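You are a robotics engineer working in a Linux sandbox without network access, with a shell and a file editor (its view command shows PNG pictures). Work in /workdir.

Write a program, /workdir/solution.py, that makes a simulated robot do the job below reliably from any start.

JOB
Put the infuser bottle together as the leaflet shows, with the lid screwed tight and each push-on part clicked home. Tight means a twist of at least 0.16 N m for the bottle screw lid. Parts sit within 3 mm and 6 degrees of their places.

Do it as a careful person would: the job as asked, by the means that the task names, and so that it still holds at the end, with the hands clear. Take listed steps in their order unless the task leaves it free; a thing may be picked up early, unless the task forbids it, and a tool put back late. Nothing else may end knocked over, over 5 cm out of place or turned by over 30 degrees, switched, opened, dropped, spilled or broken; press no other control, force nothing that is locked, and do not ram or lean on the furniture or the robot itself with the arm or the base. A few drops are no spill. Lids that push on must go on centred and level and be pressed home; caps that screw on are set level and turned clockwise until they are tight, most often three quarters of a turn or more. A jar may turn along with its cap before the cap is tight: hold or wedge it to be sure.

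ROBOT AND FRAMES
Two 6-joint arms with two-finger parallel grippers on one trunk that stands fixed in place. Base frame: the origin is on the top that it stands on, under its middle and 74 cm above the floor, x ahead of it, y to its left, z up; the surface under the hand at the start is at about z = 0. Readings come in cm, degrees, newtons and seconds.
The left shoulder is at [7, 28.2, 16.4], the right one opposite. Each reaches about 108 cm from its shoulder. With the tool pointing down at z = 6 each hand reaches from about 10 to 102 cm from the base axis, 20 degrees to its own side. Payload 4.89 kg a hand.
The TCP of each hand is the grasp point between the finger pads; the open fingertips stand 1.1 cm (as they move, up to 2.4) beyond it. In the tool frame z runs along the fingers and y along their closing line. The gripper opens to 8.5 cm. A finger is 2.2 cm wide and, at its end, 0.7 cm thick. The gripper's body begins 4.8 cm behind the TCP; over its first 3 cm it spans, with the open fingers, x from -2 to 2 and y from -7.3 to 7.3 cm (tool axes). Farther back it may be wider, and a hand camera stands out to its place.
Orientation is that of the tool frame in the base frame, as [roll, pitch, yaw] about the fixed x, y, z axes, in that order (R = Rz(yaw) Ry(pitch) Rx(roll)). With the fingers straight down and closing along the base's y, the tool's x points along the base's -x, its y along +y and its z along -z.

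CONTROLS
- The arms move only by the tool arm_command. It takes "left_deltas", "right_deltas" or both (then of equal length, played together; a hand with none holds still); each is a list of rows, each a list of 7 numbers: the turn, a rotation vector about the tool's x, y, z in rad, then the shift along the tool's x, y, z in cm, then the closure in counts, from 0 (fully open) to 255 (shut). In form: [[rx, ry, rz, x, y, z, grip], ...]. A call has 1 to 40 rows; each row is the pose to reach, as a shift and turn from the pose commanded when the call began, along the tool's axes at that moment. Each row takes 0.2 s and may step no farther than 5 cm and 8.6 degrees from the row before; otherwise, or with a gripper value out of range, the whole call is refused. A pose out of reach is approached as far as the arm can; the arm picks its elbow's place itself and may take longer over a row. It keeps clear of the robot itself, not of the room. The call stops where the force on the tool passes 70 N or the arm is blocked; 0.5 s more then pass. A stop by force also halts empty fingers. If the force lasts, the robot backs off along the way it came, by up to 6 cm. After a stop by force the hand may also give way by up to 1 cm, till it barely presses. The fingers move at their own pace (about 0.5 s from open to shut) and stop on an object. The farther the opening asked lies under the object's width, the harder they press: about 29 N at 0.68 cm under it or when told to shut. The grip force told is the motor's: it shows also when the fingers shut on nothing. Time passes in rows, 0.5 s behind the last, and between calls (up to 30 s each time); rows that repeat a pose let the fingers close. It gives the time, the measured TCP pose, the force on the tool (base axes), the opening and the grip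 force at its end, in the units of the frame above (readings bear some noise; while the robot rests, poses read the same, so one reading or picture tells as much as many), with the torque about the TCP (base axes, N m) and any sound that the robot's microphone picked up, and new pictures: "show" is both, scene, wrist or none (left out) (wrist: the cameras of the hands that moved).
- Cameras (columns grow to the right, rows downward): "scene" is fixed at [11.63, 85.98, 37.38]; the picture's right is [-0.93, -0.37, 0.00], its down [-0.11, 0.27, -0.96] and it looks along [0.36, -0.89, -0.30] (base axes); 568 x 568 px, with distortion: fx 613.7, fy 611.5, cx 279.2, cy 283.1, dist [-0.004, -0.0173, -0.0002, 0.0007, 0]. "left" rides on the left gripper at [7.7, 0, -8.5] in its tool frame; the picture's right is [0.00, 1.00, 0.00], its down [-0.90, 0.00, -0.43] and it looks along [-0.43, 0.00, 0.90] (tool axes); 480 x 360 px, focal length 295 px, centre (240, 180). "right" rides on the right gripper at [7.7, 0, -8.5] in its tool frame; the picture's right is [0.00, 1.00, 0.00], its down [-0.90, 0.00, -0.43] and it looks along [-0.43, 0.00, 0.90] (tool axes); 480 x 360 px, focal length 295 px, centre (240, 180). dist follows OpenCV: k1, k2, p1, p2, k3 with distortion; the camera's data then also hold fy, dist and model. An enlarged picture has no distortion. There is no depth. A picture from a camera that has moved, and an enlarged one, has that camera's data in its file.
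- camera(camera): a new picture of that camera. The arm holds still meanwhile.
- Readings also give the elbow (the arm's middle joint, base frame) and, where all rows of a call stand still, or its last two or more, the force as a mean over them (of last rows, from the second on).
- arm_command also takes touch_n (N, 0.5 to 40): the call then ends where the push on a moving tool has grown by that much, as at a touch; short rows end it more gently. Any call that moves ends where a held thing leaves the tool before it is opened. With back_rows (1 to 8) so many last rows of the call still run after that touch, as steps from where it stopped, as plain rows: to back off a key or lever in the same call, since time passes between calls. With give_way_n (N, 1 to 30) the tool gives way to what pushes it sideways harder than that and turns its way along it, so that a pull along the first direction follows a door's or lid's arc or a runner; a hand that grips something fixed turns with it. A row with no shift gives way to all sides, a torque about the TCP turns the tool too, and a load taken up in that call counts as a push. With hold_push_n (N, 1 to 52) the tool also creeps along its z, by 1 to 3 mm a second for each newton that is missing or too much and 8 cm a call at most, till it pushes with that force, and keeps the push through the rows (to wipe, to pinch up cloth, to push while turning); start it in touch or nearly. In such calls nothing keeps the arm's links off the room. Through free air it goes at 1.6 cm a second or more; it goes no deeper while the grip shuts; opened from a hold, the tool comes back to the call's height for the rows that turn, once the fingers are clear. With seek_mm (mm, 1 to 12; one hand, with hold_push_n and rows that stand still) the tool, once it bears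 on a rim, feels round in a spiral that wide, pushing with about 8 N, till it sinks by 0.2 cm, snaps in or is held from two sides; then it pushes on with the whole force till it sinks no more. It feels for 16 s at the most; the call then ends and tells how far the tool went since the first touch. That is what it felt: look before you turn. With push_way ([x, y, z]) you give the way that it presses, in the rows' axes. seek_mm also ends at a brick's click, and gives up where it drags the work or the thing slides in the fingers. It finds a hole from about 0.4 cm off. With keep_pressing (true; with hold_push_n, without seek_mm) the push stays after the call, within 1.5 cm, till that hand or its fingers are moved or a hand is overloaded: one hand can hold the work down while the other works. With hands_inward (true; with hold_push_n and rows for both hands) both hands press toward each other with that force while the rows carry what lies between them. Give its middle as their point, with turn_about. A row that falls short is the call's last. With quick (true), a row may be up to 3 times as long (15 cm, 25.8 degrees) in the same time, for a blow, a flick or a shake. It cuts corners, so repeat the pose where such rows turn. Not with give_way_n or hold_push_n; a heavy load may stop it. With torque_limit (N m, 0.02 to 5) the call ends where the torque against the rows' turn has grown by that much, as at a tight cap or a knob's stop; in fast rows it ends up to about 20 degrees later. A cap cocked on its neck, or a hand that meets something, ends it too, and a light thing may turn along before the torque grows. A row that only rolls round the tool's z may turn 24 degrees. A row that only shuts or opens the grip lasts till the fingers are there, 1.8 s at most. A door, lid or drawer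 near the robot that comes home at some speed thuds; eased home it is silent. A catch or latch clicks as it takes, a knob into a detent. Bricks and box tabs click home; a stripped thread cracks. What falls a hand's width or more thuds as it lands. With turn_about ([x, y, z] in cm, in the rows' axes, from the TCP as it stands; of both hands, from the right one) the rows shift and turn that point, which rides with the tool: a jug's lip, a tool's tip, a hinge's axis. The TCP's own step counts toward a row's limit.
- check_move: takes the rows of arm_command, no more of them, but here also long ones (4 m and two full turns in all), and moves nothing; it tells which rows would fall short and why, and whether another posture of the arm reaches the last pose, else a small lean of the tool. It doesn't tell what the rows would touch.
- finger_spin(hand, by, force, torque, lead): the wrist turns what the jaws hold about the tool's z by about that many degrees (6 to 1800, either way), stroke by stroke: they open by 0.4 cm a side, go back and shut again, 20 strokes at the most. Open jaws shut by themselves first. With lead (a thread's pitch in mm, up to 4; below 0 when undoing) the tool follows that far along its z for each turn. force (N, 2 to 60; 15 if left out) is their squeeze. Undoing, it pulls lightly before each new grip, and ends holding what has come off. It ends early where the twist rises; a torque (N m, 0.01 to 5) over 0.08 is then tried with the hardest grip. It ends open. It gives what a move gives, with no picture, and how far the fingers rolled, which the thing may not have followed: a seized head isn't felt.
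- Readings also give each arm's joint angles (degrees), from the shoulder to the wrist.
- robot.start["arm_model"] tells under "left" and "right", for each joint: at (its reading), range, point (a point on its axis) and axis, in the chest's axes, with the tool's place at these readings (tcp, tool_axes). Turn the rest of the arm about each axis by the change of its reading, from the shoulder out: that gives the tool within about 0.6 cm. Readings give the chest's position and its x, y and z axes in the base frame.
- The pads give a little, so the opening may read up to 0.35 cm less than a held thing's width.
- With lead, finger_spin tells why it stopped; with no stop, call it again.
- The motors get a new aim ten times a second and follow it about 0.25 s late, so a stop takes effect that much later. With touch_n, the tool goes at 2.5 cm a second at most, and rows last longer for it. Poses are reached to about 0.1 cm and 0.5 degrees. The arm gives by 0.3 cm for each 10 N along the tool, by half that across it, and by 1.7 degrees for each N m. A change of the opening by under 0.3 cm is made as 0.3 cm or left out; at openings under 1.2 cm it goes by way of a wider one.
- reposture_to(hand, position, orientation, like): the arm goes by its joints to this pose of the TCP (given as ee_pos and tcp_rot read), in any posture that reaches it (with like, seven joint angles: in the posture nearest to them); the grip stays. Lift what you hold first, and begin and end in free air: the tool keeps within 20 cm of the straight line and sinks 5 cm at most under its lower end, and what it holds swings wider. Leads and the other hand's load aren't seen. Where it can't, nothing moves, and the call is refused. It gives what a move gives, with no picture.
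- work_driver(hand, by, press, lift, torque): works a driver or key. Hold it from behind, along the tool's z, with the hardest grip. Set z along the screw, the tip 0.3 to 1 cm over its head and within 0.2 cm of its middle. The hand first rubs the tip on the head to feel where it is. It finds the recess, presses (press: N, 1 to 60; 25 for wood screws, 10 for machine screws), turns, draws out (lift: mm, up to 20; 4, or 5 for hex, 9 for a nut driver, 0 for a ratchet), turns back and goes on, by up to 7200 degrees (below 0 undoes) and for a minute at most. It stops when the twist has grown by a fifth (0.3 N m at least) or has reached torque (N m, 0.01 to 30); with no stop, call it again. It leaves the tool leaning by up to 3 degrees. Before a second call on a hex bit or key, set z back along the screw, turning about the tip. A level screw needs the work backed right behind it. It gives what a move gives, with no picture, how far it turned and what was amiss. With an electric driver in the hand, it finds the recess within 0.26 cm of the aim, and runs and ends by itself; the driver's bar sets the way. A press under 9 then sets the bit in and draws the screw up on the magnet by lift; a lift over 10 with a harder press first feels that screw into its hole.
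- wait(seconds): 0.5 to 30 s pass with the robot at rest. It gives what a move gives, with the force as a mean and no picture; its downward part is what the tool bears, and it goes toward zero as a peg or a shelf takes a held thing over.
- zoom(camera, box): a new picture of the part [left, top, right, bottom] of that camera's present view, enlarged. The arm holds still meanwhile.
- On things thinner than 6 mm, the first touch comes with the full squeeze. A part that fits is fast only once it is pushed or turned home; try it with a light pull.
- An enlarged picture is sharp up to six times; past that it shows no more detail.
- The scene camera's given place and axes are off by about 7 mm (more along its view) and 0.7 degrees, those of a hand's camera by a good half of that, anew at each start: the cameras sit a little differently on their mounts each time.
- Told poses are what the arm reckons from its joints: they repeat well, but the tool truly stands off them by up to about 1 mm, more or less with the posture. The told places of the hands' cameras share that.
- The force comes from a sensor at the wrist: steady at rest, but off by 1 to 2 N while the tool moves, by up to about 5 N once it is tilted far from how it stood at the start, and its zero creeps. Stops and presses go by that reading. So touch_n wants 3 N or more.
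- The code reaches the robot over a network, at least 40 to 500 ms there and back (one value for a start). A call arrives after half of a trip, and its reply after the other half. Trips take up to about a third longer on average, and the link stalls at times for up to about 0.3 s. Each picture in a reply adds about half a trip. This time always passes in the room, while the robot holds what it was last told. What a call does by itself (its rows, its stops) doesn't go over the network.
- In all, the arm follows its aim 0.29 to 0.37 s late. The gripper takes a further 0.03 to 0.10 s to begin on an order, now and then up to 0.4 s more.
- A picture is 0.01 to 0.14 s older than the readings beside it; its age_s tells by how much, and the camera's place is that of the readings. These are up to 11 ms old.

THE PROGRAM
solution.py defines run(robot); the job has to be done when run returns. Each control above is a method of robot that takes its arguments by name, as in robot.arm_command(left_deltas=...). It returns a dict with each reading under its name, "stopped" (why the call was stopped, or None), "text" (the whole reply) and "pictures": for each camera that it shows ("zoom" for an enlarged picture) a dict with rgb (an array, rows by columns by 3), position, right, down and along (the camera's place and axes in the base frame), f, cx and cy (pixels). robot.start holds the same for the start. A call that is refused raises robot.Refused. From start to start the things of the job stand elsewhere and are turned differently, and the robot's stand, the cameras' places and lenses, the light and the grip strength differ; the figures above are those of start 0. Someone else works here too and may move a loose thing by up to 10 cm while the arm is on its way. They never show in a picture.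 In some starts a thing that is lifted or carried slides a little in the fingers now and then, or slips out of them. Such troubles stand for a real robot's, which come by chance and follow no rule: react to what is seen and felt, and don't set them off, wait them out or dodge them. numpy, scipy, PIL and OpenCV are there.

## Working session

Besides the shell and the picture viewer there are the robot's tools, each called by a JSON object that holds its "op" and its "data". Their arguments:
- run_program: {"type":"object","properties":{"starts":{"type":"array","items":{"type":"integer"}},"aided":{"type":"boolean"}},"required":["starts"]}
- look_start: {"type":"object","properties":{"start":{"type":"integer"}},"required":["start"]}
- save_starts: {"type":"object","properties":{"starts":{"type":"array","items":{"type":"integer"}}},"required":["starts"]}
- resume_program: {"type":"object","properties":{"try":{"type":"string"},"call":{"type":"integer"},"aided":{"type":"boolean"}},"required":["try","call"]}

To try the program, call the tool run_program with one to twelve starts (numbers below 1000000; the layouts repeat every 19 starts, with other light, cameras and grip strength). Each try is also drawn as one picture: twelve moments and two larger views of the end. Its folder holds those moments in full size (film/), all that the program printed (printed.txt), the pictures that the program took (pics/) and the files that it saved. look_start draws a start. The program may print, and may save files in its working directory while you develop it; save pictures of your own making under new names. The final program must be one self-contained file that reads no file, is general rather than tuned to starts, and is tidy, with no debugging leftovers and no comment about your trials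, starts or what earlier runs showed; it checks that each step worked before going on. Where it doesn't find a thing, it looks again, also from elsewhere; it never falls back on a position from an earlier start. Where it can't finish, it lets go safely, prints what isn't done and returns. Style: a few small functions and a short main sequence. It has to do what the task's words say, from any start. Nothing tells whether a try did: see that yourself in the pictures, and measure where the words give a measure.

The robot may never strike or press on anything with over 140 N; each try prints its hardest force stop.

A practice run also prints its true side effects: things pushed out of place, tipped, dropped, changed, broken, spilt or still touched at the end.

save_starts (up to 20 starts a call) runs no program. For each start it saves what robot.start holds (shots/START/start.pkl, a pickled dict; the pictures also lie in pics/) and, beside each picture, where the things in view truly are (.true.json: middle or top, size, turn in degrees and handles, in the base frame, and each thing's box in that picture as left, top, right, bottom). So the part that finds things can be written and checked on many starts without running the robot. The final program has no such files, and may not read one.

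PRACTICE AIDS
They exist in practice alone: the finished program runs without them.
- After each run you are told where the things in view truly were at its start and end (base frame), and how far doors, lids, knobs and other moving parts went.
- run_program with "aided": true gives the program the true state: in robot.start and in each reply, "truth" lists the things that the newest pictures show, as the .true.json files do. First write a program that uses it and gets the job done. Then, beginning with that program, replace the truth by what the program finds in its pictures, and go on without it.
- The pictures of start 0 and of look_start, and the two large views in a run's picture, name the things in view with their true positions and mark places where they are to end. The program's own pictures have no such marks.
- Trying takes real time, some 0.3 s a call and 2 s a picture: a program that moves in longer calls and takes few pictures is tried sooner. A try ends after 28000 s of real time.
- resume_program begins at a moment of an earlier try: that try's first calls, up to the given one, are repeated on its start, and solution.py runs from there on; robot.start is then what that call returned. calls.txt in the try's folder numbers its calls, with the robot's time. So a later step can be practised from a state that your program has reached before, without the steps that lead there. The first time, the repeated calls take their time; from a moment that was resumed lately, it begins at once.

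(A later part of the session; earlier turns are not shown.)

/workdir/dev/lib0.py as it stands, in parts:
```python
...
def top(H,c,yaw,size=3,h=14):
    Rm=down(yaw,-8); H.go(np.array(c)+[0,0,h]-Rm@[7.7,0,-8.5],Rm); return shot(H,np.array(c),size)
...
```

{"op": "run_program", "data": {"starts": [1,2,6,8,12,13,9,18], "aided": true}}

```text
start 1: the program ran to its end; ended at 139 s after 94 calls; force stops 0; side effects: none; picture: runs/025_start1/film.png
truly, at the start (base frame, cm): grip sleeve middle [27.6, 16.0, 3.4], turned 158.0 degrees; carry loop middle [19.0, 27.2, 2.0], turned -90.0 degrees; infuser basket middle [30.7, 43.8, 2.0], turned -168.0 degrees; ice stick middle [40.4, 10.7, 4.8], turned -111.0 degrees; seal ring middle [19.0, -13.0, 2.0], turned -90.0 degrees; bottle body middle [30.7, 0.9, 3.5], turned -131.0 degrees; ice stick stopper middle [37.7, -30.6, 1.9], turned -66.0 degrees; strainer middle [27.5, -13.0, 2.6], turned -90.0 degrees; bottle screw lid middle [36.6, -21.9, 3.3], turned -142.0 degrees; spout cap middle [41.0, -0.4, 2.1], turned 136.0 degrees; bottle leaflet middle [54.2, 0.4, 13.3], turned -91.0 degrees; yellow stock tumbler middle [58.5, 45.5, 4.5], turned 90.0 degrees; purple stock tumbler middle [58.0, -47.5, 4.5], turned 90.0 degrees; blue stock tumbler middle [48.5, 52.5, 4.5], turned 90.0 degrees; bottle work board middle [27.5, -1.0, 1.1], turned -90.0 degrees; green stock tumbler middle [57.0, 54.0, 4.5], turned 90.0 degrees
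truly, at the end (base frame, cm): grip sleeve middle [27.6, 16.0, 3.4], turned 158.0 degrees; carry loop middle [19.0, 27.2, 2.0], turned -90.0 degrees; infuser basket middle [30.7, 43.8, 2.0], turned -168.0 degrees; ice stick middle [40.4, 10.7, 4.8], turned -111.0 degrees; seal ring middle [19.0, -13.0, 2.0], turned -90.0 degrees; bottle body middle [30.7, 0.9, 3.5], turned -131.0 degrees; ice stick stopper middle [37.7, -30.6, 1.9], turned -66.0 degrees; strainer middle [27.5, -13.0, 2.6], turned -90.0 degrees; bottle screw lid middle [36.6, -21.9, 3.3], turned -142.0 degrees; drinking spout middle [9.7, 8.1, 1.0], turned -130.0 degrees; spout cap middle [41.0, -0.4, 2.1], turned 136.0 degrees; blue stock tumbler middle [48.5, 52.5, 4.5], turned 90.0 degrees; yellow stock tumbler middle [58.5, 45.5, 4.5], turned 90.0 degrees; purple stock tumbler middle [58.0, -47.5, 4.5], turned 90.0 degrees; green stock tumbler middle [57.0, 54.0, 4.5], turned 90.0 degrees; red stock tumbler middle [57.5, -56.0, 4.5], turned 90.0 degrees
{'spout cap': ([41.0, -0.4, 2.1], 0), 'drinking spout': ([9.7, 8.1, 1.0], 103)}

start 2: the program ran to its end; ended at 120 s after 94 calls; force stops 0; side effects: none; picture: runs/025_start2/film.png
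truly, at the start (base frame, cm): grip sleeve middle [28.4, 21.4, 3.4], turned -37.0 degrees; carry loop middle [19.0, 32.2, 2.0], turned -90.0 degrees; infuser basket middle [49.0, 32.7, 2.0], turned -85.0 degrees; ice stick middle [40.3, 14.1, 4.8], turned 61.0 degrees; seal ring middle [19.0, -8.0, 2.0], turned -90.0 degrees; bottle body middle [39.2, 22.6, 3.5], turned 163.0 degrees; ice stick stopper middle [30.4, -19.8, 1.9], turned 143.0 degrees; strainer middle [27.5, -8.0, 2.6], turned -90.0 degrees; bottle screw lid middle [38.8, 7.5, 3.3], turned 59.0 degrees; spout cap middle [40.3, -5.4, 2.1], turned 171.0 degrees; bottle leaflet middle [54.8, 4.0, 13.3], turned -90.0 degrees; yellow stock tumbler middle [58.5, 50.5, 4.5], turned 90.0 degrees; purple stock tumbler middle [58.0, -42.5, 4.5], turned 90.0 degrees; blue stock tumbler middle [48.5, 57.5, 4.5], turned 90.0 degrees; green stock tumbler middle [57.0, 59.0, 4.5], turned 90.0 degrees; red stock tumbler middle [57.5, -51.0, 4.5], turned 90.0 degrees
truly, at the end (base frame, cm): grip sleeve middle [28.4, 21.4, 3.4], turned -37.0 degrees; carry loop middle [19.0, 32.2, 2.0], turned -90.0 degrees; infuser basket middle [49.0, 32.7, 2.0], turned -85.0 degrees; ice stick middle [40.3, 14.1, 4.8], turned 61.0 degrees; bottle body middle [39.2, 22.6, 3.5], turned 163.0 degrees; ice stick stopper middle [30.4, -19.8, 1.9], turned 143.0 degrees; strainer middle [27.5, -8.0, 2.6], turned -90.0 degrees; bottle screw lid middle [38.8, 7.5, 3.3], turned 59.0 degrees; spout cap middle [40.3, -5.4, 2.1], turned 171.0 degrees; purple stock tumbler middle [58.0, -42.5, 4.5], turned 90.0 degrees; blue stock tumbler middle [48.5, 57.5, 4.5], turned 90.0 degrees; red stock tumbler middle [57.5, -51.0, 4.5], turned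 90.0 degrees; yellow stock tumbler middle [58.5, 50.5, 4.5], turned 90.0 degrees; green stock tumbler middle [57.0, 59.0, 4.5], turned 90.0 degrees
{'spout cap': ([40.3, -5.4, 2.1], 0), 'drinking spout': ([10.7, -1.2, 1.4], 0)}

start 6: the program ran to its end; ended at 134 s after 94 calls; force stops 0; side effects: none; picture: runs/025_start6/film.png
truly, at the start (base frame, cm): grip sleeve middle [43.0, 6.3, 3.4], turned -159.0 degrees; carry loop middle [24.0, 32.2, 2.0], turned -90.0 degrees; infuser basket middle [42.0, 33.0, 5.8], turned 7.0 degrees; ice stick middle [43.9, 18.6, 4.8], turned -143.0 degrees; seal ring middle [24.0, -8.0, 2.0], turned -90.0 degrees; bottle body middle [38.1, 22.0, 3.5], turned -166.0 degrees; ice stick stopper middle [35.4, -36.3, 0.9], turned -155.0 degrees; strainer middle [32.5, -8.0, 2.6], turned -90.0 degrees; bottle screw lid middle [34.2, -15.2, 3.3], turned -108.0 degrees; spout cap middle [42.7, -14.8, 2.1], turned 166.0 degrees; purple stock tumbler middle [63.0, -42.5, 4.5], turned 90.0 degrees; bottle leaflet middle [58.8, 0.1, 13.3], turned -90.0 degrees; red stock tumbler middle [62.5, -51.0, 4.5], turned 90.0 degrees; bottle work board middle [32.5, 4.0, 1.1], turned -90.0 degrees; bottle boot middle [28.5, 4.0, 2.1], turned -90.0 degrees; yellow stock tumbler middle [63.5, 50.5, 4.5], turned 90.0 degrees
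truly, at the end (base frame, cm): grip sleeve middle [43.0, 6.3, 3.4], turned -159.0 degrees; carry loop middle [24.0, 32.2, 2.0], turned -90.0 degrees; infuser basket middle [42.0, 33.0, 5.8], turned 7.0 degrees; ice stick middle [43.9, 18.6, 4.8], turned -143.0 degrees; bottle body middle [38.1, 22.0, 3.5], turned -166.0 degrees; ice stick stopper middle [35.4, -36.3, 0.9], turned -155.0 degrees; strainer middle [32.5, -8.0, 2.6], turned -90.0 degrees; bottle screw lid middle [34.2, -15.2, 3.3], turned -108.0 degrees; drinking spout middle [15.6, 6.7, 1.4], turned 151.0 degrees; spout cap middle [42.7, -14.8, 2.1], turned 166.0 degrees; purple stock tumbler middle [63.0, -42.5, 4.5], turned 90.0 degrees; red stock tumbler middle [62.5, -51.0, 4.5], turned 90.0 degrees; yellow stock tumbler middle [63.5, 50.5, 4.5], turned 90.0 degrees; green stock tumbler middle [62.0, 59.0, 4.5], turned 90.0 degrees
{'spout cap': ([42.7, -14.8, 2.1], 0), 'drinking spout': ([15.6, 6.7, 1.4], 0)}

start 8: the program ran to its end; ended at 135 s after 94 calls; force stops 0; side effects: none; picture: runs/025_start8/film.png
truly, at the start (base frame, cm): grip sleeve middle [41.9, -5.5, 3.4], turned 39.0 degrees; carry loop middle [24.0, 22.2, 2.0], turned -90.0 degrees; infuser basket middle [34.9, 29.1, 5.8], turned 109.0 degrees; ice stick middle [36.0, 5.8, 4.8], turned -132.0 degrees; seal ring middle [24.0, -18.0, 2.0], turned -90.0 degrees; bottle body middle [45.4, 14.3, 3.5], turned -90.0 degrees; ice stick stopper middle [41.7, -30.5, 1.9], turned -173.0 degrees; strainer middle [32.5, -18.0, 2.6], turned -90.0 degrees; bottle screw lid middle [40.8, -21.8, 3.3], turned 20.0 degrees; spout cap middle [33.9, -25.8, 2.1], turned -18.0 degrees; bottle leaflet middle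 [59.8, -6.0, 13.3], turned -90.0 degrees; purple stock tumbler middle [63.0, -52.5, 4.5], turned 90.0 degrees; red stock tumbler middle [62.5, -61.0, 4.5], turned 90.0 degrees; bottle work board middle [32.5, -6.0, 1.1], turned -90.0 degrees; bottle boot middle [28.5, -6.0, 2.1], turned -90.0 degrees
truly, at the end (base frame, cm): grip sleeve middle [41.9, -5.5, 3.4], turned 39.0 degrees; carry loop middle [24.0, 22.2, 2.0], turned -90.0 degrees; infuser basket middle [34.9, 29.1, 5.8], turned 109.0 degrees; ice stick middle [36.0, 5.8, 4.8], turned -132.0 degrees; seal ring middle [24.0, -18.0, 2.0], turned -90.0 degrees; bottle body middle [45.4, 14.3, 3.5], turned -90.0 degrees; ice stick stopper middle [41.7, -30.5, 1.9], turned -173.0 degrees; strainer middle [32.5, -18.0, 2.6], turned -90.0 degrees; bottle screw lid middle [40.8, -21.8, 3.3], turned 20.0 degrees; spout cap middle [33.9, -25.8, 2.1], turned -18.0 degrees; blue stock tumbler middle [53.5, 47.5, 4.5], turned 90.0 degrees; purple stock tumbler middle [63.0, -52.5, 4.5], turned 90.0 degrees; red stock tumbler middle [62.5, -61.0, 4.5], turned 90.0 degrees
{'spout cap': ([33.9, -25.8, 2.1], 0), 'drinking spout': ([14.3, -23.5, 1.4], 0)}

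start 12: the program ran to its end; ended at 118 s after 94 calls; force stops 0; side effects: none; picture: runs/025_start12/film.png
truly, at the start (base frame, cm): grip sleeve middle [35.7, -22.2, 3.4], turned -47.0 degrees; carry loop middle [19.0, 17.2, 2.0], turned -90.0 degrees; infuser basket middle [29.6, 15.3, 5.8], turned -157.0 degrees; ice stick middle [32.7, -4.5, 4.8], turned 176.0 degrees; seal ring middle [19.0, -23.0, 2.0], turned -90.0 degrees; bottle body middle [38.3, 10.2, 3.5], turned 69.0 degrees; ice stick stopper middle [22.4, -43.2, 1.9], turned -148.0 degrees; strainer middle [27.5, -23.0, 2.6], turned -90.0 degrees; bottle screw lid middle [29.0, -31.9, 3.3], turned 152.0 degrees; spout cap middle [33.4, -12.6, 2.1], turned -16.0 degrees; bottle leaflet middle [54.8, -12.7, 13.3], turned -90.0 degrees; purple stock tumbler middle [58.0, -57.5, 4.5], turned 90.0 degrees; red stock tumbler middle [57.5, -66.0, 4.5], turned 90.0 degrees; bottle work board middle [27.5, -11.0, 1.1], turned -90.0 degrees; bottle boot middle [23.5, -11.0, 2.1], turned -90.0 degrees
truly, at the end (base frame, cm): grip sleeve middle [35.7, -22.2, 3.4], turned -47.0 degrees; carry loop middle [19.0, 17.2, 2.0], turned -90.0 degrees; infuser basket middle [29.6, 15.3, 5.8], turned -157.0 degrees; ice stick middle [32.7, -4.5, 4.8], turned 176.0 degrees; seal ring middle [19.0, -23.0, 2.0], turned -90.0 degrees; bottle body middle [38.3, 10.2, 3.5], turned 69.0 degrees; ice stick stopper middle [22.4, -43.2, 1.9], turned -148.0 degrees; strainer middle [27.5, -23.0, 2.6], turned -90.0 degrees; bottle screw lid middle [29.0, -31.9, 3.3], turned 152.0 degrees; spout cap middle [33.4, -12.6, 2.1], turned -16.0 degrees; blue stock tumbler middle [48.5, 42.5,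 4.5], turned 90.0 degrees; green stock tumbler middle [57.0, 44.0, 4.5], turned 90.0 degrees; yellow stock tumbler middle [58.5, 35.5, 4.5], turned 90.0 degrees; purple stock tumbler middle [58.0, -57.5, 4.5], turned 90.0 degrees; bottle leaflet middle [54.8, -12.7, 13.3], turned -90.0 degrees; red stock tumbler middle [57.5, -66.0, 4.5], turned 90.0 degrees
{'spout cap': ([33.4, -12.6, 2.1], 0), 'drinking spout': ([16.1, -36.3, 2.3], 0)}

start 13: the program ran to its end; ended at 129 s after 94 calls; force stops 0; side effects: none; picture: runs/025_start13/film.png
truly, at the start (base frame, cm): grip sleeve middle [27.8, 2.5, 3.4], turned 88.0 degrees; carry loop middle [24.0, 22.2, 2.0], turned -90.0 degrees; infuser basket middle [40.0, 29.3, 5.8], turned -73.0 degrees; ice stick middle [37.2, -13.7, 4.8], turned -24.0 degrees; seal ring middle [24.0, -18.0, 2.0], turned -90.0 degrees; bottle body middle [43.6, -12.7, 3.5], turned 124.0 degrees; ice stick stopper middle [43.2, -30.5, 1.9], turned 124.0 degrees; strainer middle [32.5, -18.0, 2.6], turned -90.0 degrees; bottle screw lid middle [43.7, -22.9, 3.3], turned -32.0 degrees; spout cap middle [37.4, -21.8, 2.1], turned -90.0 degrees; purple stock tumbler middle [63.0, -52.5, 4.5], turned 90.0 degrees; red stock tumbler middle [62.5, -61.0, 4.5], turned 90.0 degrees; bottle leaflet middle [59.8, -6.0, 13.3], turned -90.0 degrees; bottle work board middle [32.5, -6.0, 1.1], turned -90.0 degrees
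truly, at the end (base frame, cm): grip sleeve middle [27.8, 2.5, 3.4], turned 88.0 degrees; carry loop middle [24.0, 22.2, 2.0], turned -90.0 degrees; infuser basket middle [40.0, 29.3, 5.8], turned -73.0 degrees; ice stick middle [37.2, -13.7, 4.8], turned -24.0 degrees; seal ring middle [24.0, -18.0, 2.0], turned -90.0 degrees; bottle body middle [43.6, -12.7, 3.5], turned 124.0 degrees; ice stick stopper middle [43.2, -30.5, 1.9], turned 124.0 degrees; strainer middle [32.5, -18.0, 2.6], turned -90.0 degrees; bottle screw lid middle [43.7, -22.9, 3.3], turned -32.0 degrees; drinking spout middle [15.7, -31.5, 1.4], turned -82.0 degrees; spout cap middle [37.4, -21.8, 2.1], turned -90.0 degrees; blue stock tumbler middle [53.5, 47.5, 4.5], turned 90.0 degrees; purple stock tumbler middle [63.0, -52.5, 4.5], turned 90.0 degrees; red stock tumbler middle [62.5, -61.0, 4.5], turned 90.0 degrees
{'spout cap': ([37.4, -21.8, 2.1], 0), 'drinking spout': ([15.7, -31.5, 1.4], 0)}

start 9: the program ran to its end; ended at 119 s after 94 calls; force stops 0; side effects: none; picture: runs/025_start9/film.png
truly, at the start (base frame, cm): grip sleeve middle [29.2, 24.5, 3.4], turned 59.0 degrees; carry loop middle [19.0, 32.2, 2.0], turned -90.0 degrees; infuser basket middle [24.3, 41.7, 5.8], turned -27.0 degrees; ice stick middle [36.4, -17.0, 4.8], turned 23.0 degrees; seal ring middle [19.0, -8.0, 2.0], turned -90.0 degrees; bottle body middle [40.4, 0.1, 3.5], turned 150.0 degrees; ice stick stopper middle [34.6, -22.6, 1.9], turned 161.0 degrees; strainer middle [27.5, -8.0, 2.6], turned -90.0 degrees; bottle screw lid middle [39.1, 11.5, 3.3], turned 93.0 degrees; drinking spout middle [17.5, 3.1, 2.3], turned 109.0 degrees; spout cap middle [23.6, -13.2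, 2.1], turned 101.0 degrees; bottle leaflet middle [54.8, 4.0, 13.3], turned -90.0 degrees; purple stock tumbler middle [58.0, -42.5, 4.5], turned 90.0 degrees; yellow stock tumbler middle [58.5, 50.5, 4.5], turned 90.0 degrees; bottle work board middle [27.5, 4.0, 1.1], turned -90.0 degrees; blue stock tumbler middle [48.5, 57.5, 4.5], turned 90.0 degrees
truly, at the end (base frame, cm): grip sleeve middle [29.2, 24.5, 3.4], turned 59.0 degrees; carry loop middle [19.0, 32.2, 2.0], turned -90.0 degrees; infuser basket middle [24.3, 41.7, 5.8], turned -27.0 degrees; ice stick middle [36.4, -17.0, 4.8], turned 23.0 degrees; seal ring middle [19.0, -8.0, 2.0], turned -90.0 degrees; bottle body middle [40.4, 0.1, 3.5], turned 150.0 degrees; ice stick stopper middle [34.6, -22.6, 1.9], turned 161.0 degrees; strainer middle [27.5, -8.0, 2.6], turned -90.0 degrees; bottle screw lid middle [39.1, 11.5, 3.3], turned 93.0 degrees; drinking spout middle [17.5, 3.1, 2.3], turned 109.0 degrees; spout cap middle [23.6, -13.2, 2.1], turned 101.0 degrees; purple stock tumbler middle [58.0, -42.5, 4.5], turned 90.0 degrees; blue stock tumbler middle [48.5, 57.5, 4.5], turned 90.0 degrees; red stock tumbler middle [57.5, -51.0, 4.5], turned 90.0 degrees; yellow stock tumbler middle [58.5, 50.5, 4.5], turned 90.0 degrees; green stock tumbler middle [57.0, 59.0, 4.5], turned 90.0 degrees
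{'drinking spout': ([17.5, 3.1, 2.3], 0), 'spout cap': ([23.6, -13.2, 2.1], 0)}

start 18: the program ran to its end; ended at 159 s after 94 calls; force stops 0; side effects: none; picture: runs/025_start18/film.png
truly, at the start (base frame, cm): grip sleeve middle [31.2, 6.1, 3.4], turned 28.0 degrees; infuser basket middle [30.3, 38.2, 2.1], turned 0.0 degrees; ice stick middle [39.1, -3.6, 4.8], turned 67.0 degrees; seal ring middle [19.0, -18.0, 2.0], turned -90.0 degrees; bottle body middle [40.3, 6.7, 3.5], turned 121.0 degrees; ice stick stopper middle [37.0, -38.0, 1.9], turned -13.0 degrees; strainer middle [27.5, -18.0, 2.6], turned -90.0 degrees; bottle screw lid middle [35.0, -24.4, 3.3], turned 166.0 degrees; drinking spout middle [21.7, -38.2, 2.3], turned 161.0 degrees; spout cap middle [35.6, -10.9, 2.1], turned -176.0 degrees; bottle leaflet middle [54.9, -5.0, 13.3], turned -90.0 degrees; purple stock tumbler middle [58.0, -52.5, 4.5], turned 90.0 degrees; red stock tumbler middle [57.5, -61.0, 4.5], turned 90.0 degrees
truly, at the end (base frame, cm): grip sleeve middle [31.2, 6.1, 3.4], turned 28.0 degrees; carry loop middle [19.0, 22.2, 2.0], turned -90.0 degrees; infuser basket middle [30.3, 38.2, 2.1], turned 0.0 degrees; ice stick middle [39.1, -3.6, 4.8], turned 67.0 degrees; seal ring middle [19.0, -18.0, 2.0], turned -90.0 degrees; bottle body middle [40.3, 6.7, 3.5], turned 121.0 degrees; ice stick stopper middle [37.0, -38.0, 1.9], turned -13.0 degrees; strainer middle [27.5, -18.0, 2.6], turned -90.0 degrees; bottle screw lid middle [35.0, -24.4, 3.3], turned 166.0 degrees; drinking spout middle [21.7, -38.2, 2.3], turned 161.0 degrees; spout cap middle [35.6, -10.9, 2.1], turned -176.0 degrees; blue stock tumbler middle [48.5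, 47.5, 4.5], turned 90.0 degrees; yellow stock tumbler middle [58.5, 40.5, 4.5], turned 90.0 degrees; green stock tumbler middle [57.0, 49.0, 4.5], turned 90.0 degrees; purple stock tumbler middle [58.0, -52.5, 4.5], turned 90.0 degrees; red stock tumbler middle [57.5, -61.0, 4.5], turned 90.0 degrees
{'drinking spout': ([21.7, -38.2, 2.3], 0), 'spout cap': ([35.6, -10.9, 2.1], 0)}
```

```bash
cd /workdir; ls runs | tail -8
```

```text
025_start1
025_start12
025_start13
025_start18
025_start2
025_start6
025_start8
025_start9
```

```bash
cd /workdir
python - <<'EOF'
import pickle,numpy as np,cv2
np.set_printoptions(precision=2,suppress=True,linewidth=200)
rows=[]
for s in (1,2):
    D=pickle.load(open(f'runs/025_start{s}/data.pkl','rb'))
    ims=[d['pic']['rgb'][::-1,::-1,::-1] for d in D['data'] if d['tag']=='survey']
    rows+=[np.hstack([ims[k] for k in (0,1,5,4)]),np.hstack([ims[k] for k in (3,2,6,7)])]
cv2.imwrite('tmp/a.png',np.vstack(rows))
for d in D['data'][:20]: print(d['tag'],d['side'],d['R'].T@(d['pic']['position']-d['p']),d['p'],d['q'])
EOF
```

```text
survey left [ 7.5   0.05 -8.45] [38.98 33.02 33.  ] [-7.7, -24.5, 0.0, 111.4, 86.7, 90.1, -7.8]
survey left [ 7.51  0.06 -8.45] [38.98 11.   33.05] [26.0, -7.9, 0.0, 99.7, 91.6, 90.1, 26.0]
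survey left [ 7.5   0.07 -8.54] [31.07 10.99 33.  ] [25.8, -7.1, 0.0, 96.7, 71.5, 81.4, 24.3]
survey left [ 7.51  0.05 -8.53] [32.92 33.01 32.96] [-7.4, -20.3, 0.0, 106.2, 66.0, 92.4, -7.0]
survey right [ 7.74 -0.04 -8.42] [ 39.   -33.02  33.08] [-7.8, -24.5, 0.0, 111.2, 86.6, 90.1, -7.8]
survey right [ 7.72  0.01 -8.41] [ 38.92 -10.97  32.9 ] [26.1, -8.0, 0.0, 100.0, 91.9, 90.1, 26.1]
survey right [ 7.72  0.   -8.41] [ 31.07 -11.01  32.98] [25.9, -7.0, 0.0, 96.7, 71.6, 81.7, 24.6]
survey right [ 7.69 -0.04 -8.41] [ 32.89 -32.98  32.95] [-7.4, -20.4, 0.0, 106.2, 66.1, 92.4, -7.0]
calib left [ 7.48  0.05 -8.46] [24.69  3.93 31.13] [45.4, -12.2, 0.0, 106.1, 94.1, 89.9, 45.4]
calib left [ 7.47  0.03 -8.46] [19.71  4.08 13.47] [50.7, -6.9, 0.0, 129.1, 122.1, 89.9, 50.7]
calib left [ 7.8   0.17 -8.48] [15.62  1.05 13.48] [58.3, -4.2, 0.0, 126.7, 122.3, 90.2, -41.3]
calib left [ 7.79  0.19 -8.45] [37.22 10.95 22.92] [26.9, -7.6, 0.0, 114.5, 106.9, 89.7, -73.3]
calib left [ 7.54 -0.1  -8.46] [20.62 11.95 13.49] [40.5, -18.8, 0.0, 137.7, 119.0, 90.1, 90.6]
calib left [ 7.53 -0.11 -8.44] [25.75 -2.84 13.44] [50.4, 5.5, 0.0, 117.0, 122.5, 90.1, 100.4]
bottle screw lid left [ 7.59  0.15 -8.5 ] [41.44  4.76 16.44] [31.4, 6.6, 0.0, 110.6, 116.9, 90.1, -15.0]
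bottle screw lid left [ 7.59  0.17 -8.48] [35.18 11.39 14.99] [27.9, -5.2, 0.0, 125.1, 119.8, 90.0, -18.4]
ice stick left [ 7.56  0.14 -8.45] [43.24 11.6  18.1 ] [23.0, 0.9, 0.0, 114.1, 114.9, 89.9, -16.2]
ice stick left [ 7.56  0.15 -8.43] [36.2  17.53 16.42] [19.0, -11.8, 0.0, 128.2, 116.6, 90.2, -20.3]
grip sleeve left [ 7.56  0.16 -8.43] [31.19 18.74 16.61] [19.6, -19.9, 0.0, 133.4, 113.6, 89.9, -23.0]
grip sleeve left [ 7.59  0.18 -8.45] [24.46 24.99 15.07] [10.6, -38.6, 0.0, 143.9, 105.2, 90.2, -32.0]
```

View /workdir/tmp/a.png

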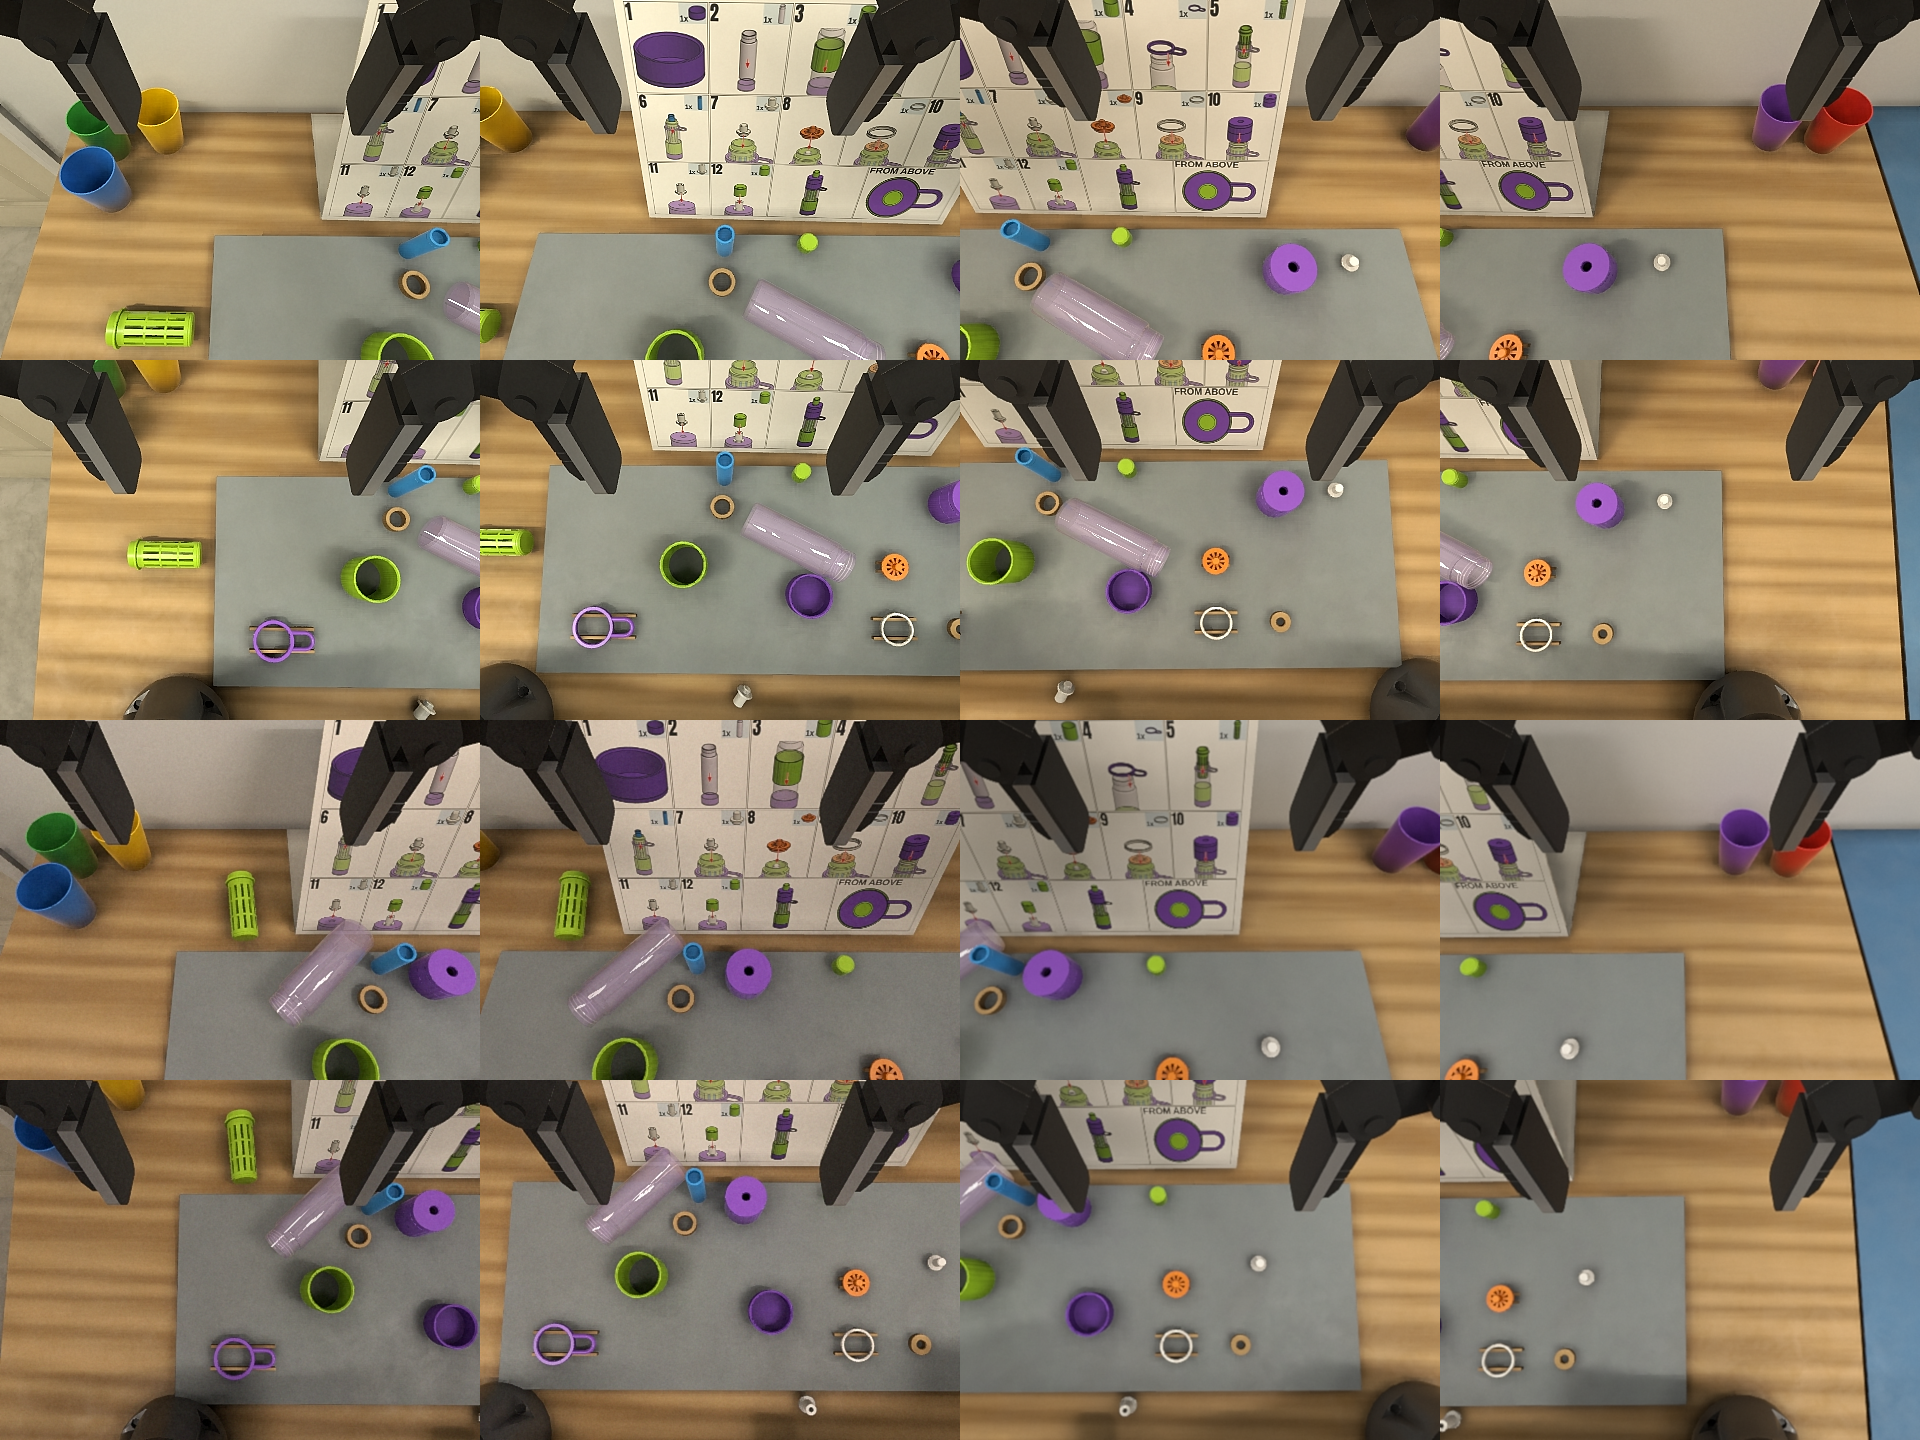

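```bash
cd /workdir
mkdir -p src && cat > src/1_kit.py <<'EOF'
"""Assembles the infuser bottle. Lengths are in cm, angles in degrees, forces in N."""
import cv2
import numpy as np
from scipy.optimize import least_squares
from scipy.spatial import ConvexHull
from scipy.spatial.transform import Rotation

UP = np.array([0.0, 0.0, 1.0])
BOARD_TOP = 0.9


class Trouble(Exception):
    """A step did not work out."""


def unit(v):
    return v / np.linalg.norm(v, axis=-1, keepdims=True)


def turn(vector):
    return Rotation.from_rotvec(vector).as_matrix()


def angle(a, b):
    return np.degrees(np.arccos(np.clip(a @ b, -1, 1)))


def swing(a, b):
    """The shortest rotation that takes direction a to direction b."""
    normal = np.cross(a, b) + [1e-9, 0, 0]
    return turn(unit(normal) * np.radians(angle(a, b)))


def heading(yaw, tilt=90.0):
    yaw, tilt = np.radians([yaw, tilt])
    return np.array([np.cos(yaw) * np.sin(tilt), np.sin(yaw) * np.sin(tilt), np.cos(tilt)])


def pointing(yaw, lean=0.0, roll=0.0):
    """Tool axes with the fingers down, then leaning toward the direction yaw."""
    return Rotation.from_euler('ZYZ', [yaw, 180 - lean, roll], degrees=True).as_matrix()


class Pose:
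    """Where a round part is: its middle and the direction from its foot to its top."""

    def __init__(self, middle, axis=UP):
        self.middle, self.axis = np.array(middle, float), unit(np.array(axis, float))
        self.frame = swing(UP, self.axis)
        self.tilt = angle(UP, self.axis)

    def moved(self, R, shift):
        return Pose(R @ self.middle + shift, R @ self.axis)


class Part:
    """A solid of revolution, given by its cross-section as (radius, height) corners."""

    def __init__(self, name, colour, *corners):
        self.name, self.colour = name, colour
        self.radius, self.height = np.max(corners, axis=0)
        self.section = np.array(corners, float) - [0, self.height / 2]
        self.size = np.hypot(self.radius, self.height / 2)
        self.solid = np.zeros((int(self.height * 50) + 4, int(self.radius * 50) + 3), np.uint8)
        cv2.fillPoly(self.solid, [np.int32(np.round(np.array(corners) * 50 + [0, 1]))], 1)
        self.solid = cv2.erode(self.solid, np.ones((3, 3)))
        self.sides = list(zip(self.section, np.roll(self.section, -1, axis=0)))
        self.skin = np.vstack([circle(r, z, 0.09)[0] for a, b in self.sides
                               for r, z in np.linspace(a, b, int(np.linalg.norm(b - a) / 0.09) + 2)])
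        self.pose = None

    def rests(self):
        """The ways it can lie on a flat top, as (tilt, height of its middle)."""
        outline = np.vstack([self.section, self.section * [-1, 1]])
        hull = ConvexHull(outline)
        return sorted((np.degrees(np.arccos(-nz)), -offset) for (nr, nz, offset), ends
                      in zip(hull.equations, outline[hull.simplices])
                      if nr > -1e-6 and np.ptp(ends, axis=0).max() > max(0.45, self.height / 4))

    def contains(self, points):
        local = (points - self.pose.middle) @ self.pose.frame
        r, z = np.hypot(local[..., 0], local[..., 1]), local[..., 2] + self.height / 2
        rows, columns = self.solid.shape
        return self.solid[np.clip(z * 50 + 1.5, 0, rows - 1).astype(int),
                          np.minimum(r * 50 + 0.5, columns - 1).astype(int)] > 0

    def distance(self, points):
        """How far the points are from the cylinder that encloses the part."""
        local = (points - self.pose.middle) @ self.pose.frame
        return outside(np.hypot(local[:, 0], local[:, 1]) - self.radius, np.abs(local[:, 2]) - self.height / 2)

    def at(self, height, pose=None):
        """The point of its axis that lies so far from its foot."""
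        pose = pose or self.pose
        return pose.middle + pose.axis * (height - self.height / 2)


def circle(radius, z, spacing):
    """Points round the z axis, and their outward directions."""
    a = np.linspace(0, 2 * np.pi, int(2 * np.pi * radius / spacing) + 1, endpoint=False)
    outward = np.column_stack([np.cos(a), np.sin(a), 0 * a])
    return outward * radius + UP * z, outward


def outside(*gaps):
    """Distance from a box-like solid, given how far a point lies beyond each of its faces."""
    gaps = np.array(gaps)
    return np.linalg.norm(np.maximum(gaps, 0), axis=0) + np.minimum(gaps.max(axis=0), 0)


BOOT = Part('boot', 'purple', (0, 0), (2.9, 0), (2.98, .08), (2.98, 2.32), (2.9, 2.4), (2.74, 2.4), (2.64, 2.3),
            (2.64, .4), (0, .4))
BODY = Part('body', 'pink', (0, 0), (2.5, 0), (2.6, .1), (2.6, 12.6), (2.5, 12.7), (2.15, 12.7), (2.15, 14.92),
            (2.07, 15), (1.9, 15), (1.9, 12.5), (2.4, 12.5), (2.4, .3), (0, .3))
SLEEVE = Part('sleeve', 'green', (2.68, 0), (3, 0), (3, 4.92), (2.9, 5), (2.68, 5))
LOOP = Part('carry loop', 'purple', (2.3, 0), (2.8, 0), (2.8, .72), (2.72, .8), (2.38, .8), (2.3, .72))
BASKET = Part('basket', 'green', (0, 0), (1.7, 0), (1.8, .1), (1.8, 8.45), (2.2, 8.45), (2.2, 8.75), (1.8, 8.75),
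              (1.8, 9.62), (1.72, 9.7), (1.6, 9.7), (1.55, 9.62), (1.55, .4), (0, .4))
STICK = Part('ice stick', 'blue', (0, 0), (1, 0), (1.1, .1), (1.1, 7.62), (1.02, 7.7), (.85, 7.7), (.75, 7.6),
             (.75, 7), (0, 7))
STOPPER = Part('stopper', 'white', (0, 0), (.6, 0), (.7, .1), (.7, .55), (1.1, .55), (1.1, .8), (1.05, .85), (.6, .85),
               (.6, 1.88), (.5, 2), (0, 2))
STRAINER = Part('strainer', 'orange', (1.25, 0), (1.5, 0), (1.5, .5), (1.85, .5), (1.85, .75), (1.8, .8), (.5, .8),
                (.5, 1.62), (.42, 1.7), (0, 1.7), (0, .5), (1.25, .5))
RING = Part('seal ring', 'white', (1.9, 0), (2.2, 0), (2.2, .45), (2.15, .5), (1.95, .5), (1.9, .45))
LID = Part('lid', 'purple', (2.3, 0), (2.8, 0), (2.8, 4.6), (2.7, 4.7), (.72, 4.7), (.6, 4.58), (.6, 4.1), (2.3, 4.1))
SPOUT = Part('spout', 'white', (.35, 0), (.55, 0), (.55, .6), (1.15, .6), (1.15, .85), (1.1, .9), (.72, .9),
             (.72, 2.62), (.64, 2.7), (.35, 2.7))
CAP = Part('cap', 'green', (.75, 0), (1.15, 0), (1.15, 2.1), (.95, 2.3), (0, 2.3), (0, 1.8), (.75, 1.8))
PARTS = [BOOT, BODY, SLEEVE, LOOP, BASKET, STICK, STOPPER, STRAINER, RING, LID, SPOUT, CAP]
EOF
cat > src/2_sight.py <<'EOF'


# ---------------------------------------------------------------- seeing

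HUES = {'green': (60, 150), 'blue': (185, 235), 'purple': (250, 300), 'orange': (5, 34)}


class View:
    """A picture from a hand's camera, with the hand as it stood."""

    def __init__(self, arm, picture):
        self.arm, self.p, self.R, self.width = arm, arm.p, arm.R, arm.width
        self.f, self.centre = picture['f'], np.array([picture['cx'], picture['cy']]) - 0.5
        self.log = np.log(cv2.GaussianBlur(np.float32(picture['rgb']), (0, 0), 0.7) + 8)
        chroma = self.log - self.log[..., 1:2]
        grey = (np.abs(chroma).max(axis=2) < 0.25) & (self.log[..., 1] > 4.2)
        if grey.mean() > 0.1:
            self.log -= np.median(chroma[grey], axis=0)
        self.masks = {}

    @property
    def eye(self):
        return self.p + self.R @ self.arm.eye

    def project(self, points):
        local = (points - self.eye) @ self.R @ self.arm.lens
        return self.centre + self.f * local[..., :2] / np.maximum(local[..., 2:], 0.1)

    def scale(self, point):
        """Pixels to the centimetre at that point."""
        return self.f / max((point - self.eye) @ self.R @ self.arm.lens[:, 2], 1)

    def ground(self, pixel, z):
        """The point at height z that the pixel shows."""
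        ray = self.R @ self.arm.lens @ [*(pixel - self.centre), self.f]
        return self.eye + ray * (z - self.eye[2]) / min(ray[2], -1e-3)

    def shows(self, points):
        """Which points lie within the picture and not behind the fingers."""
        pixels = self.project(points)
        within = ((pixels > 1) & (pixels < np.array(self.log.shape[1::-1]) - 2)).all(axis=1)
        local = (points - self.p) @ self.R
        ray = self.arm.eye - local
        share = (np.linspace(-1.2, 1.2, 7)[:, None] - local[:, 0]) / ray[:, 0]
        _, y, z = (local + share[..., None] * ray).T
        back, out = fingertip(self.width) - z, np.abs(y) - self.width / 2
        finger = (back > -0.08) & (out > -0.08) & (out < np.interp(back, [0.3, 0.6, 3, 5], [0.8, 1.5, 1.6, 4]))
        return within & ~(((finger | (z < -4.5) & (np.abs(y) < 7)) & (share.T > 0) & (share.T < 1)).any(axis=1))

    def mask(self, colour):
        """The pixels that have this colour."""
        if colour not in self.masks:
            red, green, blue = cv2.split(self.log)
            hue, strength, _ = cv2.split(cv2.cvtColor(np.exp(self.log) / 255, cv2.COLOR_RGB2HSV))
            if colour == 'pink':
                found = ((red + blue) / 2 - green > 0.045) & (strength < 0.4) & (green > 3.9)
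            elif colour == 'grey':
                found = (strength < 0.2) & (green > 3.7)
            elif colour == 'white':
                small = cv2.resize(np.uint8(self.log * 40), None, fx=60 / self.f, fy=60 / self.f)
                around = cv2.resize(cv2.medianBlur(small, 13), green.shape[::-1]) / 40
                found = (strength < 0.25) & (blue - around[..., 2] > 0.14)
            else:
                low, high = HUES[colour]
                found = (hue > low) & (hue < high) & (strength > (0.68 if colour == 'orange' else 0.3))
            self.masks[colour] = np.float32(found)
        return self.masks[colour]


def fingertip(width):
    """How far the fingertips stand beyond the TCP at this opening."""
    return np.sqrt(5.715 ** 2 - (width / 2 - 0.6) ** 2) - 3.265


def sample(image, pixels):
    return cv2.remap(image, np.float32(pixels), None, cv2.INTER_LINEAR, borderMode=cv2.BORDER_REPLICATE)


def hidden(points, eye, part):
    """Which points the part hides from the eye."""
    rays = unit(eye - points)
    nearest = ((part.pose.middle - points) * rays).sum(axis=1)
    miss = np.linalg.norm(points + rays * nearest[:, None] - part.pose.middle, axis=1)
    result = (miss < part.size) & (nearest > -part.size)
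    steps = np.maximum(nearest[result, None] + np.arange(-part.size, part.size, 0.1), 0.05)
    result[result] = part.contains(points[result, None] + rays[result, None] * steps[..., None]).any(axis=1)
    return result


def edges(part, view):
    """Points on the edges and outlines of the part that the view shows, their directions and weights."""
    eye = (view.eye - part.pose.middle) @ part.pose.frame
    spacing = part.size / 22
    normals = unit(np.array([[b[1] - a[1], a[0] - b[0]] for a, b in part.sides]))
    pieces = []
    for (a, b), normal, before in zip(part.sides, normals, np.roll(normals, 1, axis=0)):
        if a[0] > 0:
            points, outward = circle(*a, spacing)
            facing = sum(((outward * n[0] + UP * n[1]) * (eye - points)).sum(axis=1) > 0 for n in (normal, before))
            pieces.append((points, np.cross(UP, outward), np.array([0, 1, 0.4])[facing]))
        cosine = (normal @ a - normal[1] * eye[2]) / max(normal[0] * np.hypot(*eye[:2]), 1e-6)
        if normal[0] > 0.1 and abs(cosine) < 1:
            line = np.linspace(a, b, int(np.linalg.norm(b - a) / spacing) + 3)[1:-1]
            for side in (-1, 1):
                outward = heading(np.degrees(np.arctan2(eye[1], eye[0]) + side * np.arccos(cosine)))
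                plane = np.array([outward, UP])
                pieces.append((line @ plane, np.tile(unit(b - a) @ plane, (len(line), 1)), np.ones(len(line))))
    points, tangents, weights = (np.concatenate(column) for column in zip(*pieces))
    points, tangents = points @ part.pose.frame.T + part.pose.middle, tangents @ part.pose.frame.T
    keep = (weights > 0) & view.shows(points)
    for other in PARTS:
        if other.pose and (other is part or other is not BODY):
            keep[keep] = ~hidden(points[keep], view.eye, other)
    return points[keep], tangents[keep], weights[keep]


def evidence(part, view, reach):
    """Across each expected edge: how much the picture looks like one, and how a pose change moves it."""
    points, tangents, weights = edges(part, view)
    if len(points) < 20:
        return None
    scale = view.scale(part.pose.middle)
    pixels = view.project(points)
    along = unit(view.project(points + 0.01 * tangents) - pixels)
    across = along[:, ::-1] * [-1, 1]
    gradient = np.stack([((view.project(points + 0.01 * e) - pixels) * across).sum(axis=1) * 100 / scale
                         for e in np.eye(3)], axis=1)
    motion = np.hstack([gradient, np.cross(points - part.pose.middle, gradient)])
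    step = reach / 30 * scale
    spots = pixels[:, None] + across[:, None] * np.arange(-30, 31)[:, None] * step
    blur = max(0.8, step)
    image, offset = cv2.GaussianBlur(view.log, (0, 0), blur), across[:, None] * blur * 1.5
    contrast = np.linalg.norm(sample(image, spots + offset) - sample(image, spots - offset), axis=2)
    strength = contrast ** 2 / (contrast ** 2 + 0.12 ** 2)
    peaks = contrast >= cv2.dilate(contrast, np.ones((1, 2 * int(blur / step) + 1)))
    if part.colour != 'pink':
        mask = view.mask('grey' if part.colour == 'white' else part.colour)
        strength *= np.maximum(sample(mask, spots + offset * 1.5), sample(mask, spots - offset * 1.5))
    return strength * peaks, motion, weights / weights.sum(), np.full(len(points), 1 / scale)


def fit(part, views, doubt):
    """Moves the part's pose onto the edges in the views and returns the share of them that is found.

    The rows of doubt are the shifts and turns (rad) by which the pose may be off.
    """
    doubt = np.array(doubt, float)
    start, change = part.pose, np.zeros(len(doubt))
    spread = np.linalg.norm(doubt * np.repeat([1, part.size], 3), axis=1).max()
    draws = np.random.default_rng(0).normal(size=(900, len(doubt)))
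    draws[0] = 0
    for share in (1, 0.5, 0.2, 0.08, 0):
        reach = max(2.5 * spread * share, 0.25)
        tables = [table for table in (evidence(part, view, reach) for view in views) if table]
        if not tables:
            part.pose = start
            return 0.0
        peaks, motion, weights, pixel = (np.concatenate(column) for column in zip(*tables))
        motion, offsets = motion @ doubt.T, np.linspace(-reach, reach, 61)
        step = np.zeros(len(doubt))
        if spread * share > 0.03:
            near = cv2.GaussianBlur(peaks, (15, 1), 2.5)[::3]
            columns = np.clip(draws * share @ motion[::3].T / reach * 30 + 30.5, 0, 60).astype(int)
            votes = np.minimum(near[np.arange(len(near)), columns], 0.16) @ weights[::3]
            step = draws[np.argmax(votes * (1 - 0.01 * ((change + draws * share) ** 2).sum(axis=1)))] * share
        for width in np.geomspace(reach / 8, reach / 16, 6):
            width = np.maximum(width, 0.8 * pixel)[:, None]
            match = peaks * np.exp(-0.5 * ((offsets - (motion @ step)[:, None]) / width) ** 2)
            found = match.max(axis=1)
            target = match @ offsets / (match.sum(axis=1) + 1e-9)
            weighted = motion.T * weights * found * 10 / width[:, 0] ** 2
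            step = np.linalg.solve(weighted @ motion + np.eye(len(doubt)), weighted @ target - change)
        change += step
        part.pose = Pose(start.middle + change @ doubt[:, :3], turn(change @ doubt[:, 3:]) @ start.axis)
    return found @ weights / len(tables)


def loosely(side, height, tilt):
    """Doubt about a pose: to the sides, in height and in its direction."""
    return np.diag([side, side, height, *np.radians([tilt] * 3)])
EOF
cat > dev/off.py <<'EOF'
import sys,pickle,glob,time,json
src=''.join(open(f).read() for f in sorted(glob.glob('/workdir/src/*.py')))
exec(compile(src,'src','exec'))
np.set_printoptions(precision=2,suppress=True,linewidth=200)
NAMES={'bottle boot':BOOT,'bottle body':BODY,'grip sleeve':SLEEVE,'carry loop':LOOP,'infuser basket':BASKET,'ice stick':STICK,'ice stick stopper':STOPPER,'strainer':STRAINER,'seal ring':RING,'bottle screw lid':LID,'drinking spout':SPOUT,'spout cap':CAP}
class FakeArm:
    def __init__(s,side):
        s.side=side; s.eye=np.array([7.7,0,-8.42]); a=unit(np.array([-.43,0,.903])); s.lens=np.array([[0,1,0],np.cross(a,[0,1,0]),a]).T
def mkview(arm,d):
    arm.p,arm.R,arm.width=d['p'],d['R'],d['w']; v=View(arm,d['pic']); v.rgb=d['pic']['rgb']; v.tag=d['tag']; return v
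def load(path):
    D=pickle.load(open(path,'rb')); arms={s:FakeArm(s) for s in('left','right')}
    return [mkview(arms[d['side']],d) for d in D['data']],D['truth'],arms
def draw(v,parts,k=1):
    im=cv2.resize(v.rgb[...,::-1],None,fx=k,fy=k,interpolation=cv2.INTER_CUBIC)
    for part in parts:
        P,_,w=edges(part,v)
        for u,ww in zip((v.project(P)+0.5)*k-0.5,w):
            x,y=int(round(u[0])),int(round(u[1])); im[y:y+1+(k>1),x:x+1+(k>1)]=(0,0,255) if ww>0.5 else (0,255,255)
    return im[::-1,::-1].copy()
def grid(ims,cols,path,sc=1):
    H=max(i.shape[0] for i in ims);W=max(i.shape[1] for i in ims)
    ims=[np.pad(i,((0,H-i.shape[0]),(0,W-i.shape[1]),(0,0))) for i in ims]
    while len(ims)%cols: ims.append(ims[0]*0)
    im=np.vstack([np.hstack(ims[k:k+cols]) for k in range(0,len(ims),cols)])
    cv2.imwrite(path,im if sc==1 else cv2.resize(im,None,fx=sc,fy=sc,interpolation=cv2.INTER_AREA))
EOF
cat > tmp/t1.py <<'EOF'
exec(open('/workdir/dev/off.py').read())
for p in PARTS: print(p.name,np.array(p.rests()).round(1).tolist(),len(p.skin))
V,T,arms=load('runs/025_start9/data.pkl')
ims=[]
for v in V:
    if v.tag=='calib':
        BOOT.pose=Pose(T['bottle boot']['centre']); t=time.time()
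        s=fit(BOOT,[v],loosely(.5,.5,0)); print(v.arm.side,BOOT.pose.middle,round(s,2),round(time.time()-t,2))
        ims.append(draw(v,[BOOT]))
grid(ims[:8],4,'tmp/a.png')
EOF
python tmp/t1.py
```

```text
boot [[0.0, 1.2], [90.0, 3.0], [180.0, 1.2]] 18423
body [[0.0, 7.5], [90.0, 2.6], [180.0, 7.5]] 64993
sleeve [[0.0, 2.5], [90.0, 3.0], [180.0, 2.5]] 24871
carry loop [[0.0, 0.4], [90.0, 2.8], [180.0, 0.4]] 6784
basket [[0.0, 4.8], [87.3, 2.0], [180.0, 4.8]] 30683
ice stick [[0.0, 3.8], [90.0, 1.1], [180.0, 3.8]] 8587
stopper [[0.0, 1.0], [114.8, 0.9], [180.0, 1.0]] 2707
strainer [[0.0, 0.8], [55.0, 1.7], [146.9, 0.9], [180.0, 0.8]] 5646
seal ring [[0.0, 0.2], [180.0, 0.2]] 3877
lid [[0.0, 2.4], [90.0, 2.8], [180.0, 2.4]] 25131
spout [[0.0, 1.4], [103.7, 1.0], [180.0, 1.4]] 3976
cap [[0.0, 1.2], [90.0, 1.2], [180.0, 1.2]] 4643
left [23.25  4.04  2.17] 0.53 0.09
left [23.33  4.08  2.23] 0.56 0.08
left [23.55  4.16  2.27] 0.55 0.08
left [23.54  4.11  2.22] 0.53 0.07
left [23.33  3.9   2.3 ] 0.54 0.08
left [23.29  3.95  2.21] 0.55 0.08
right [23.58  4.09  1.89] 0.57 0.07
right [23.62  4.12  1.94] 0.6 0.07
right [23.39  4.07  1.98] 0.58 0.07
right [23.38  4.11  1.98] 0.56 0.07
right [23.66  3.97  1.99] 0.56 0.08
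right [23.68  4.01  1.95] 0.58 0.07
```

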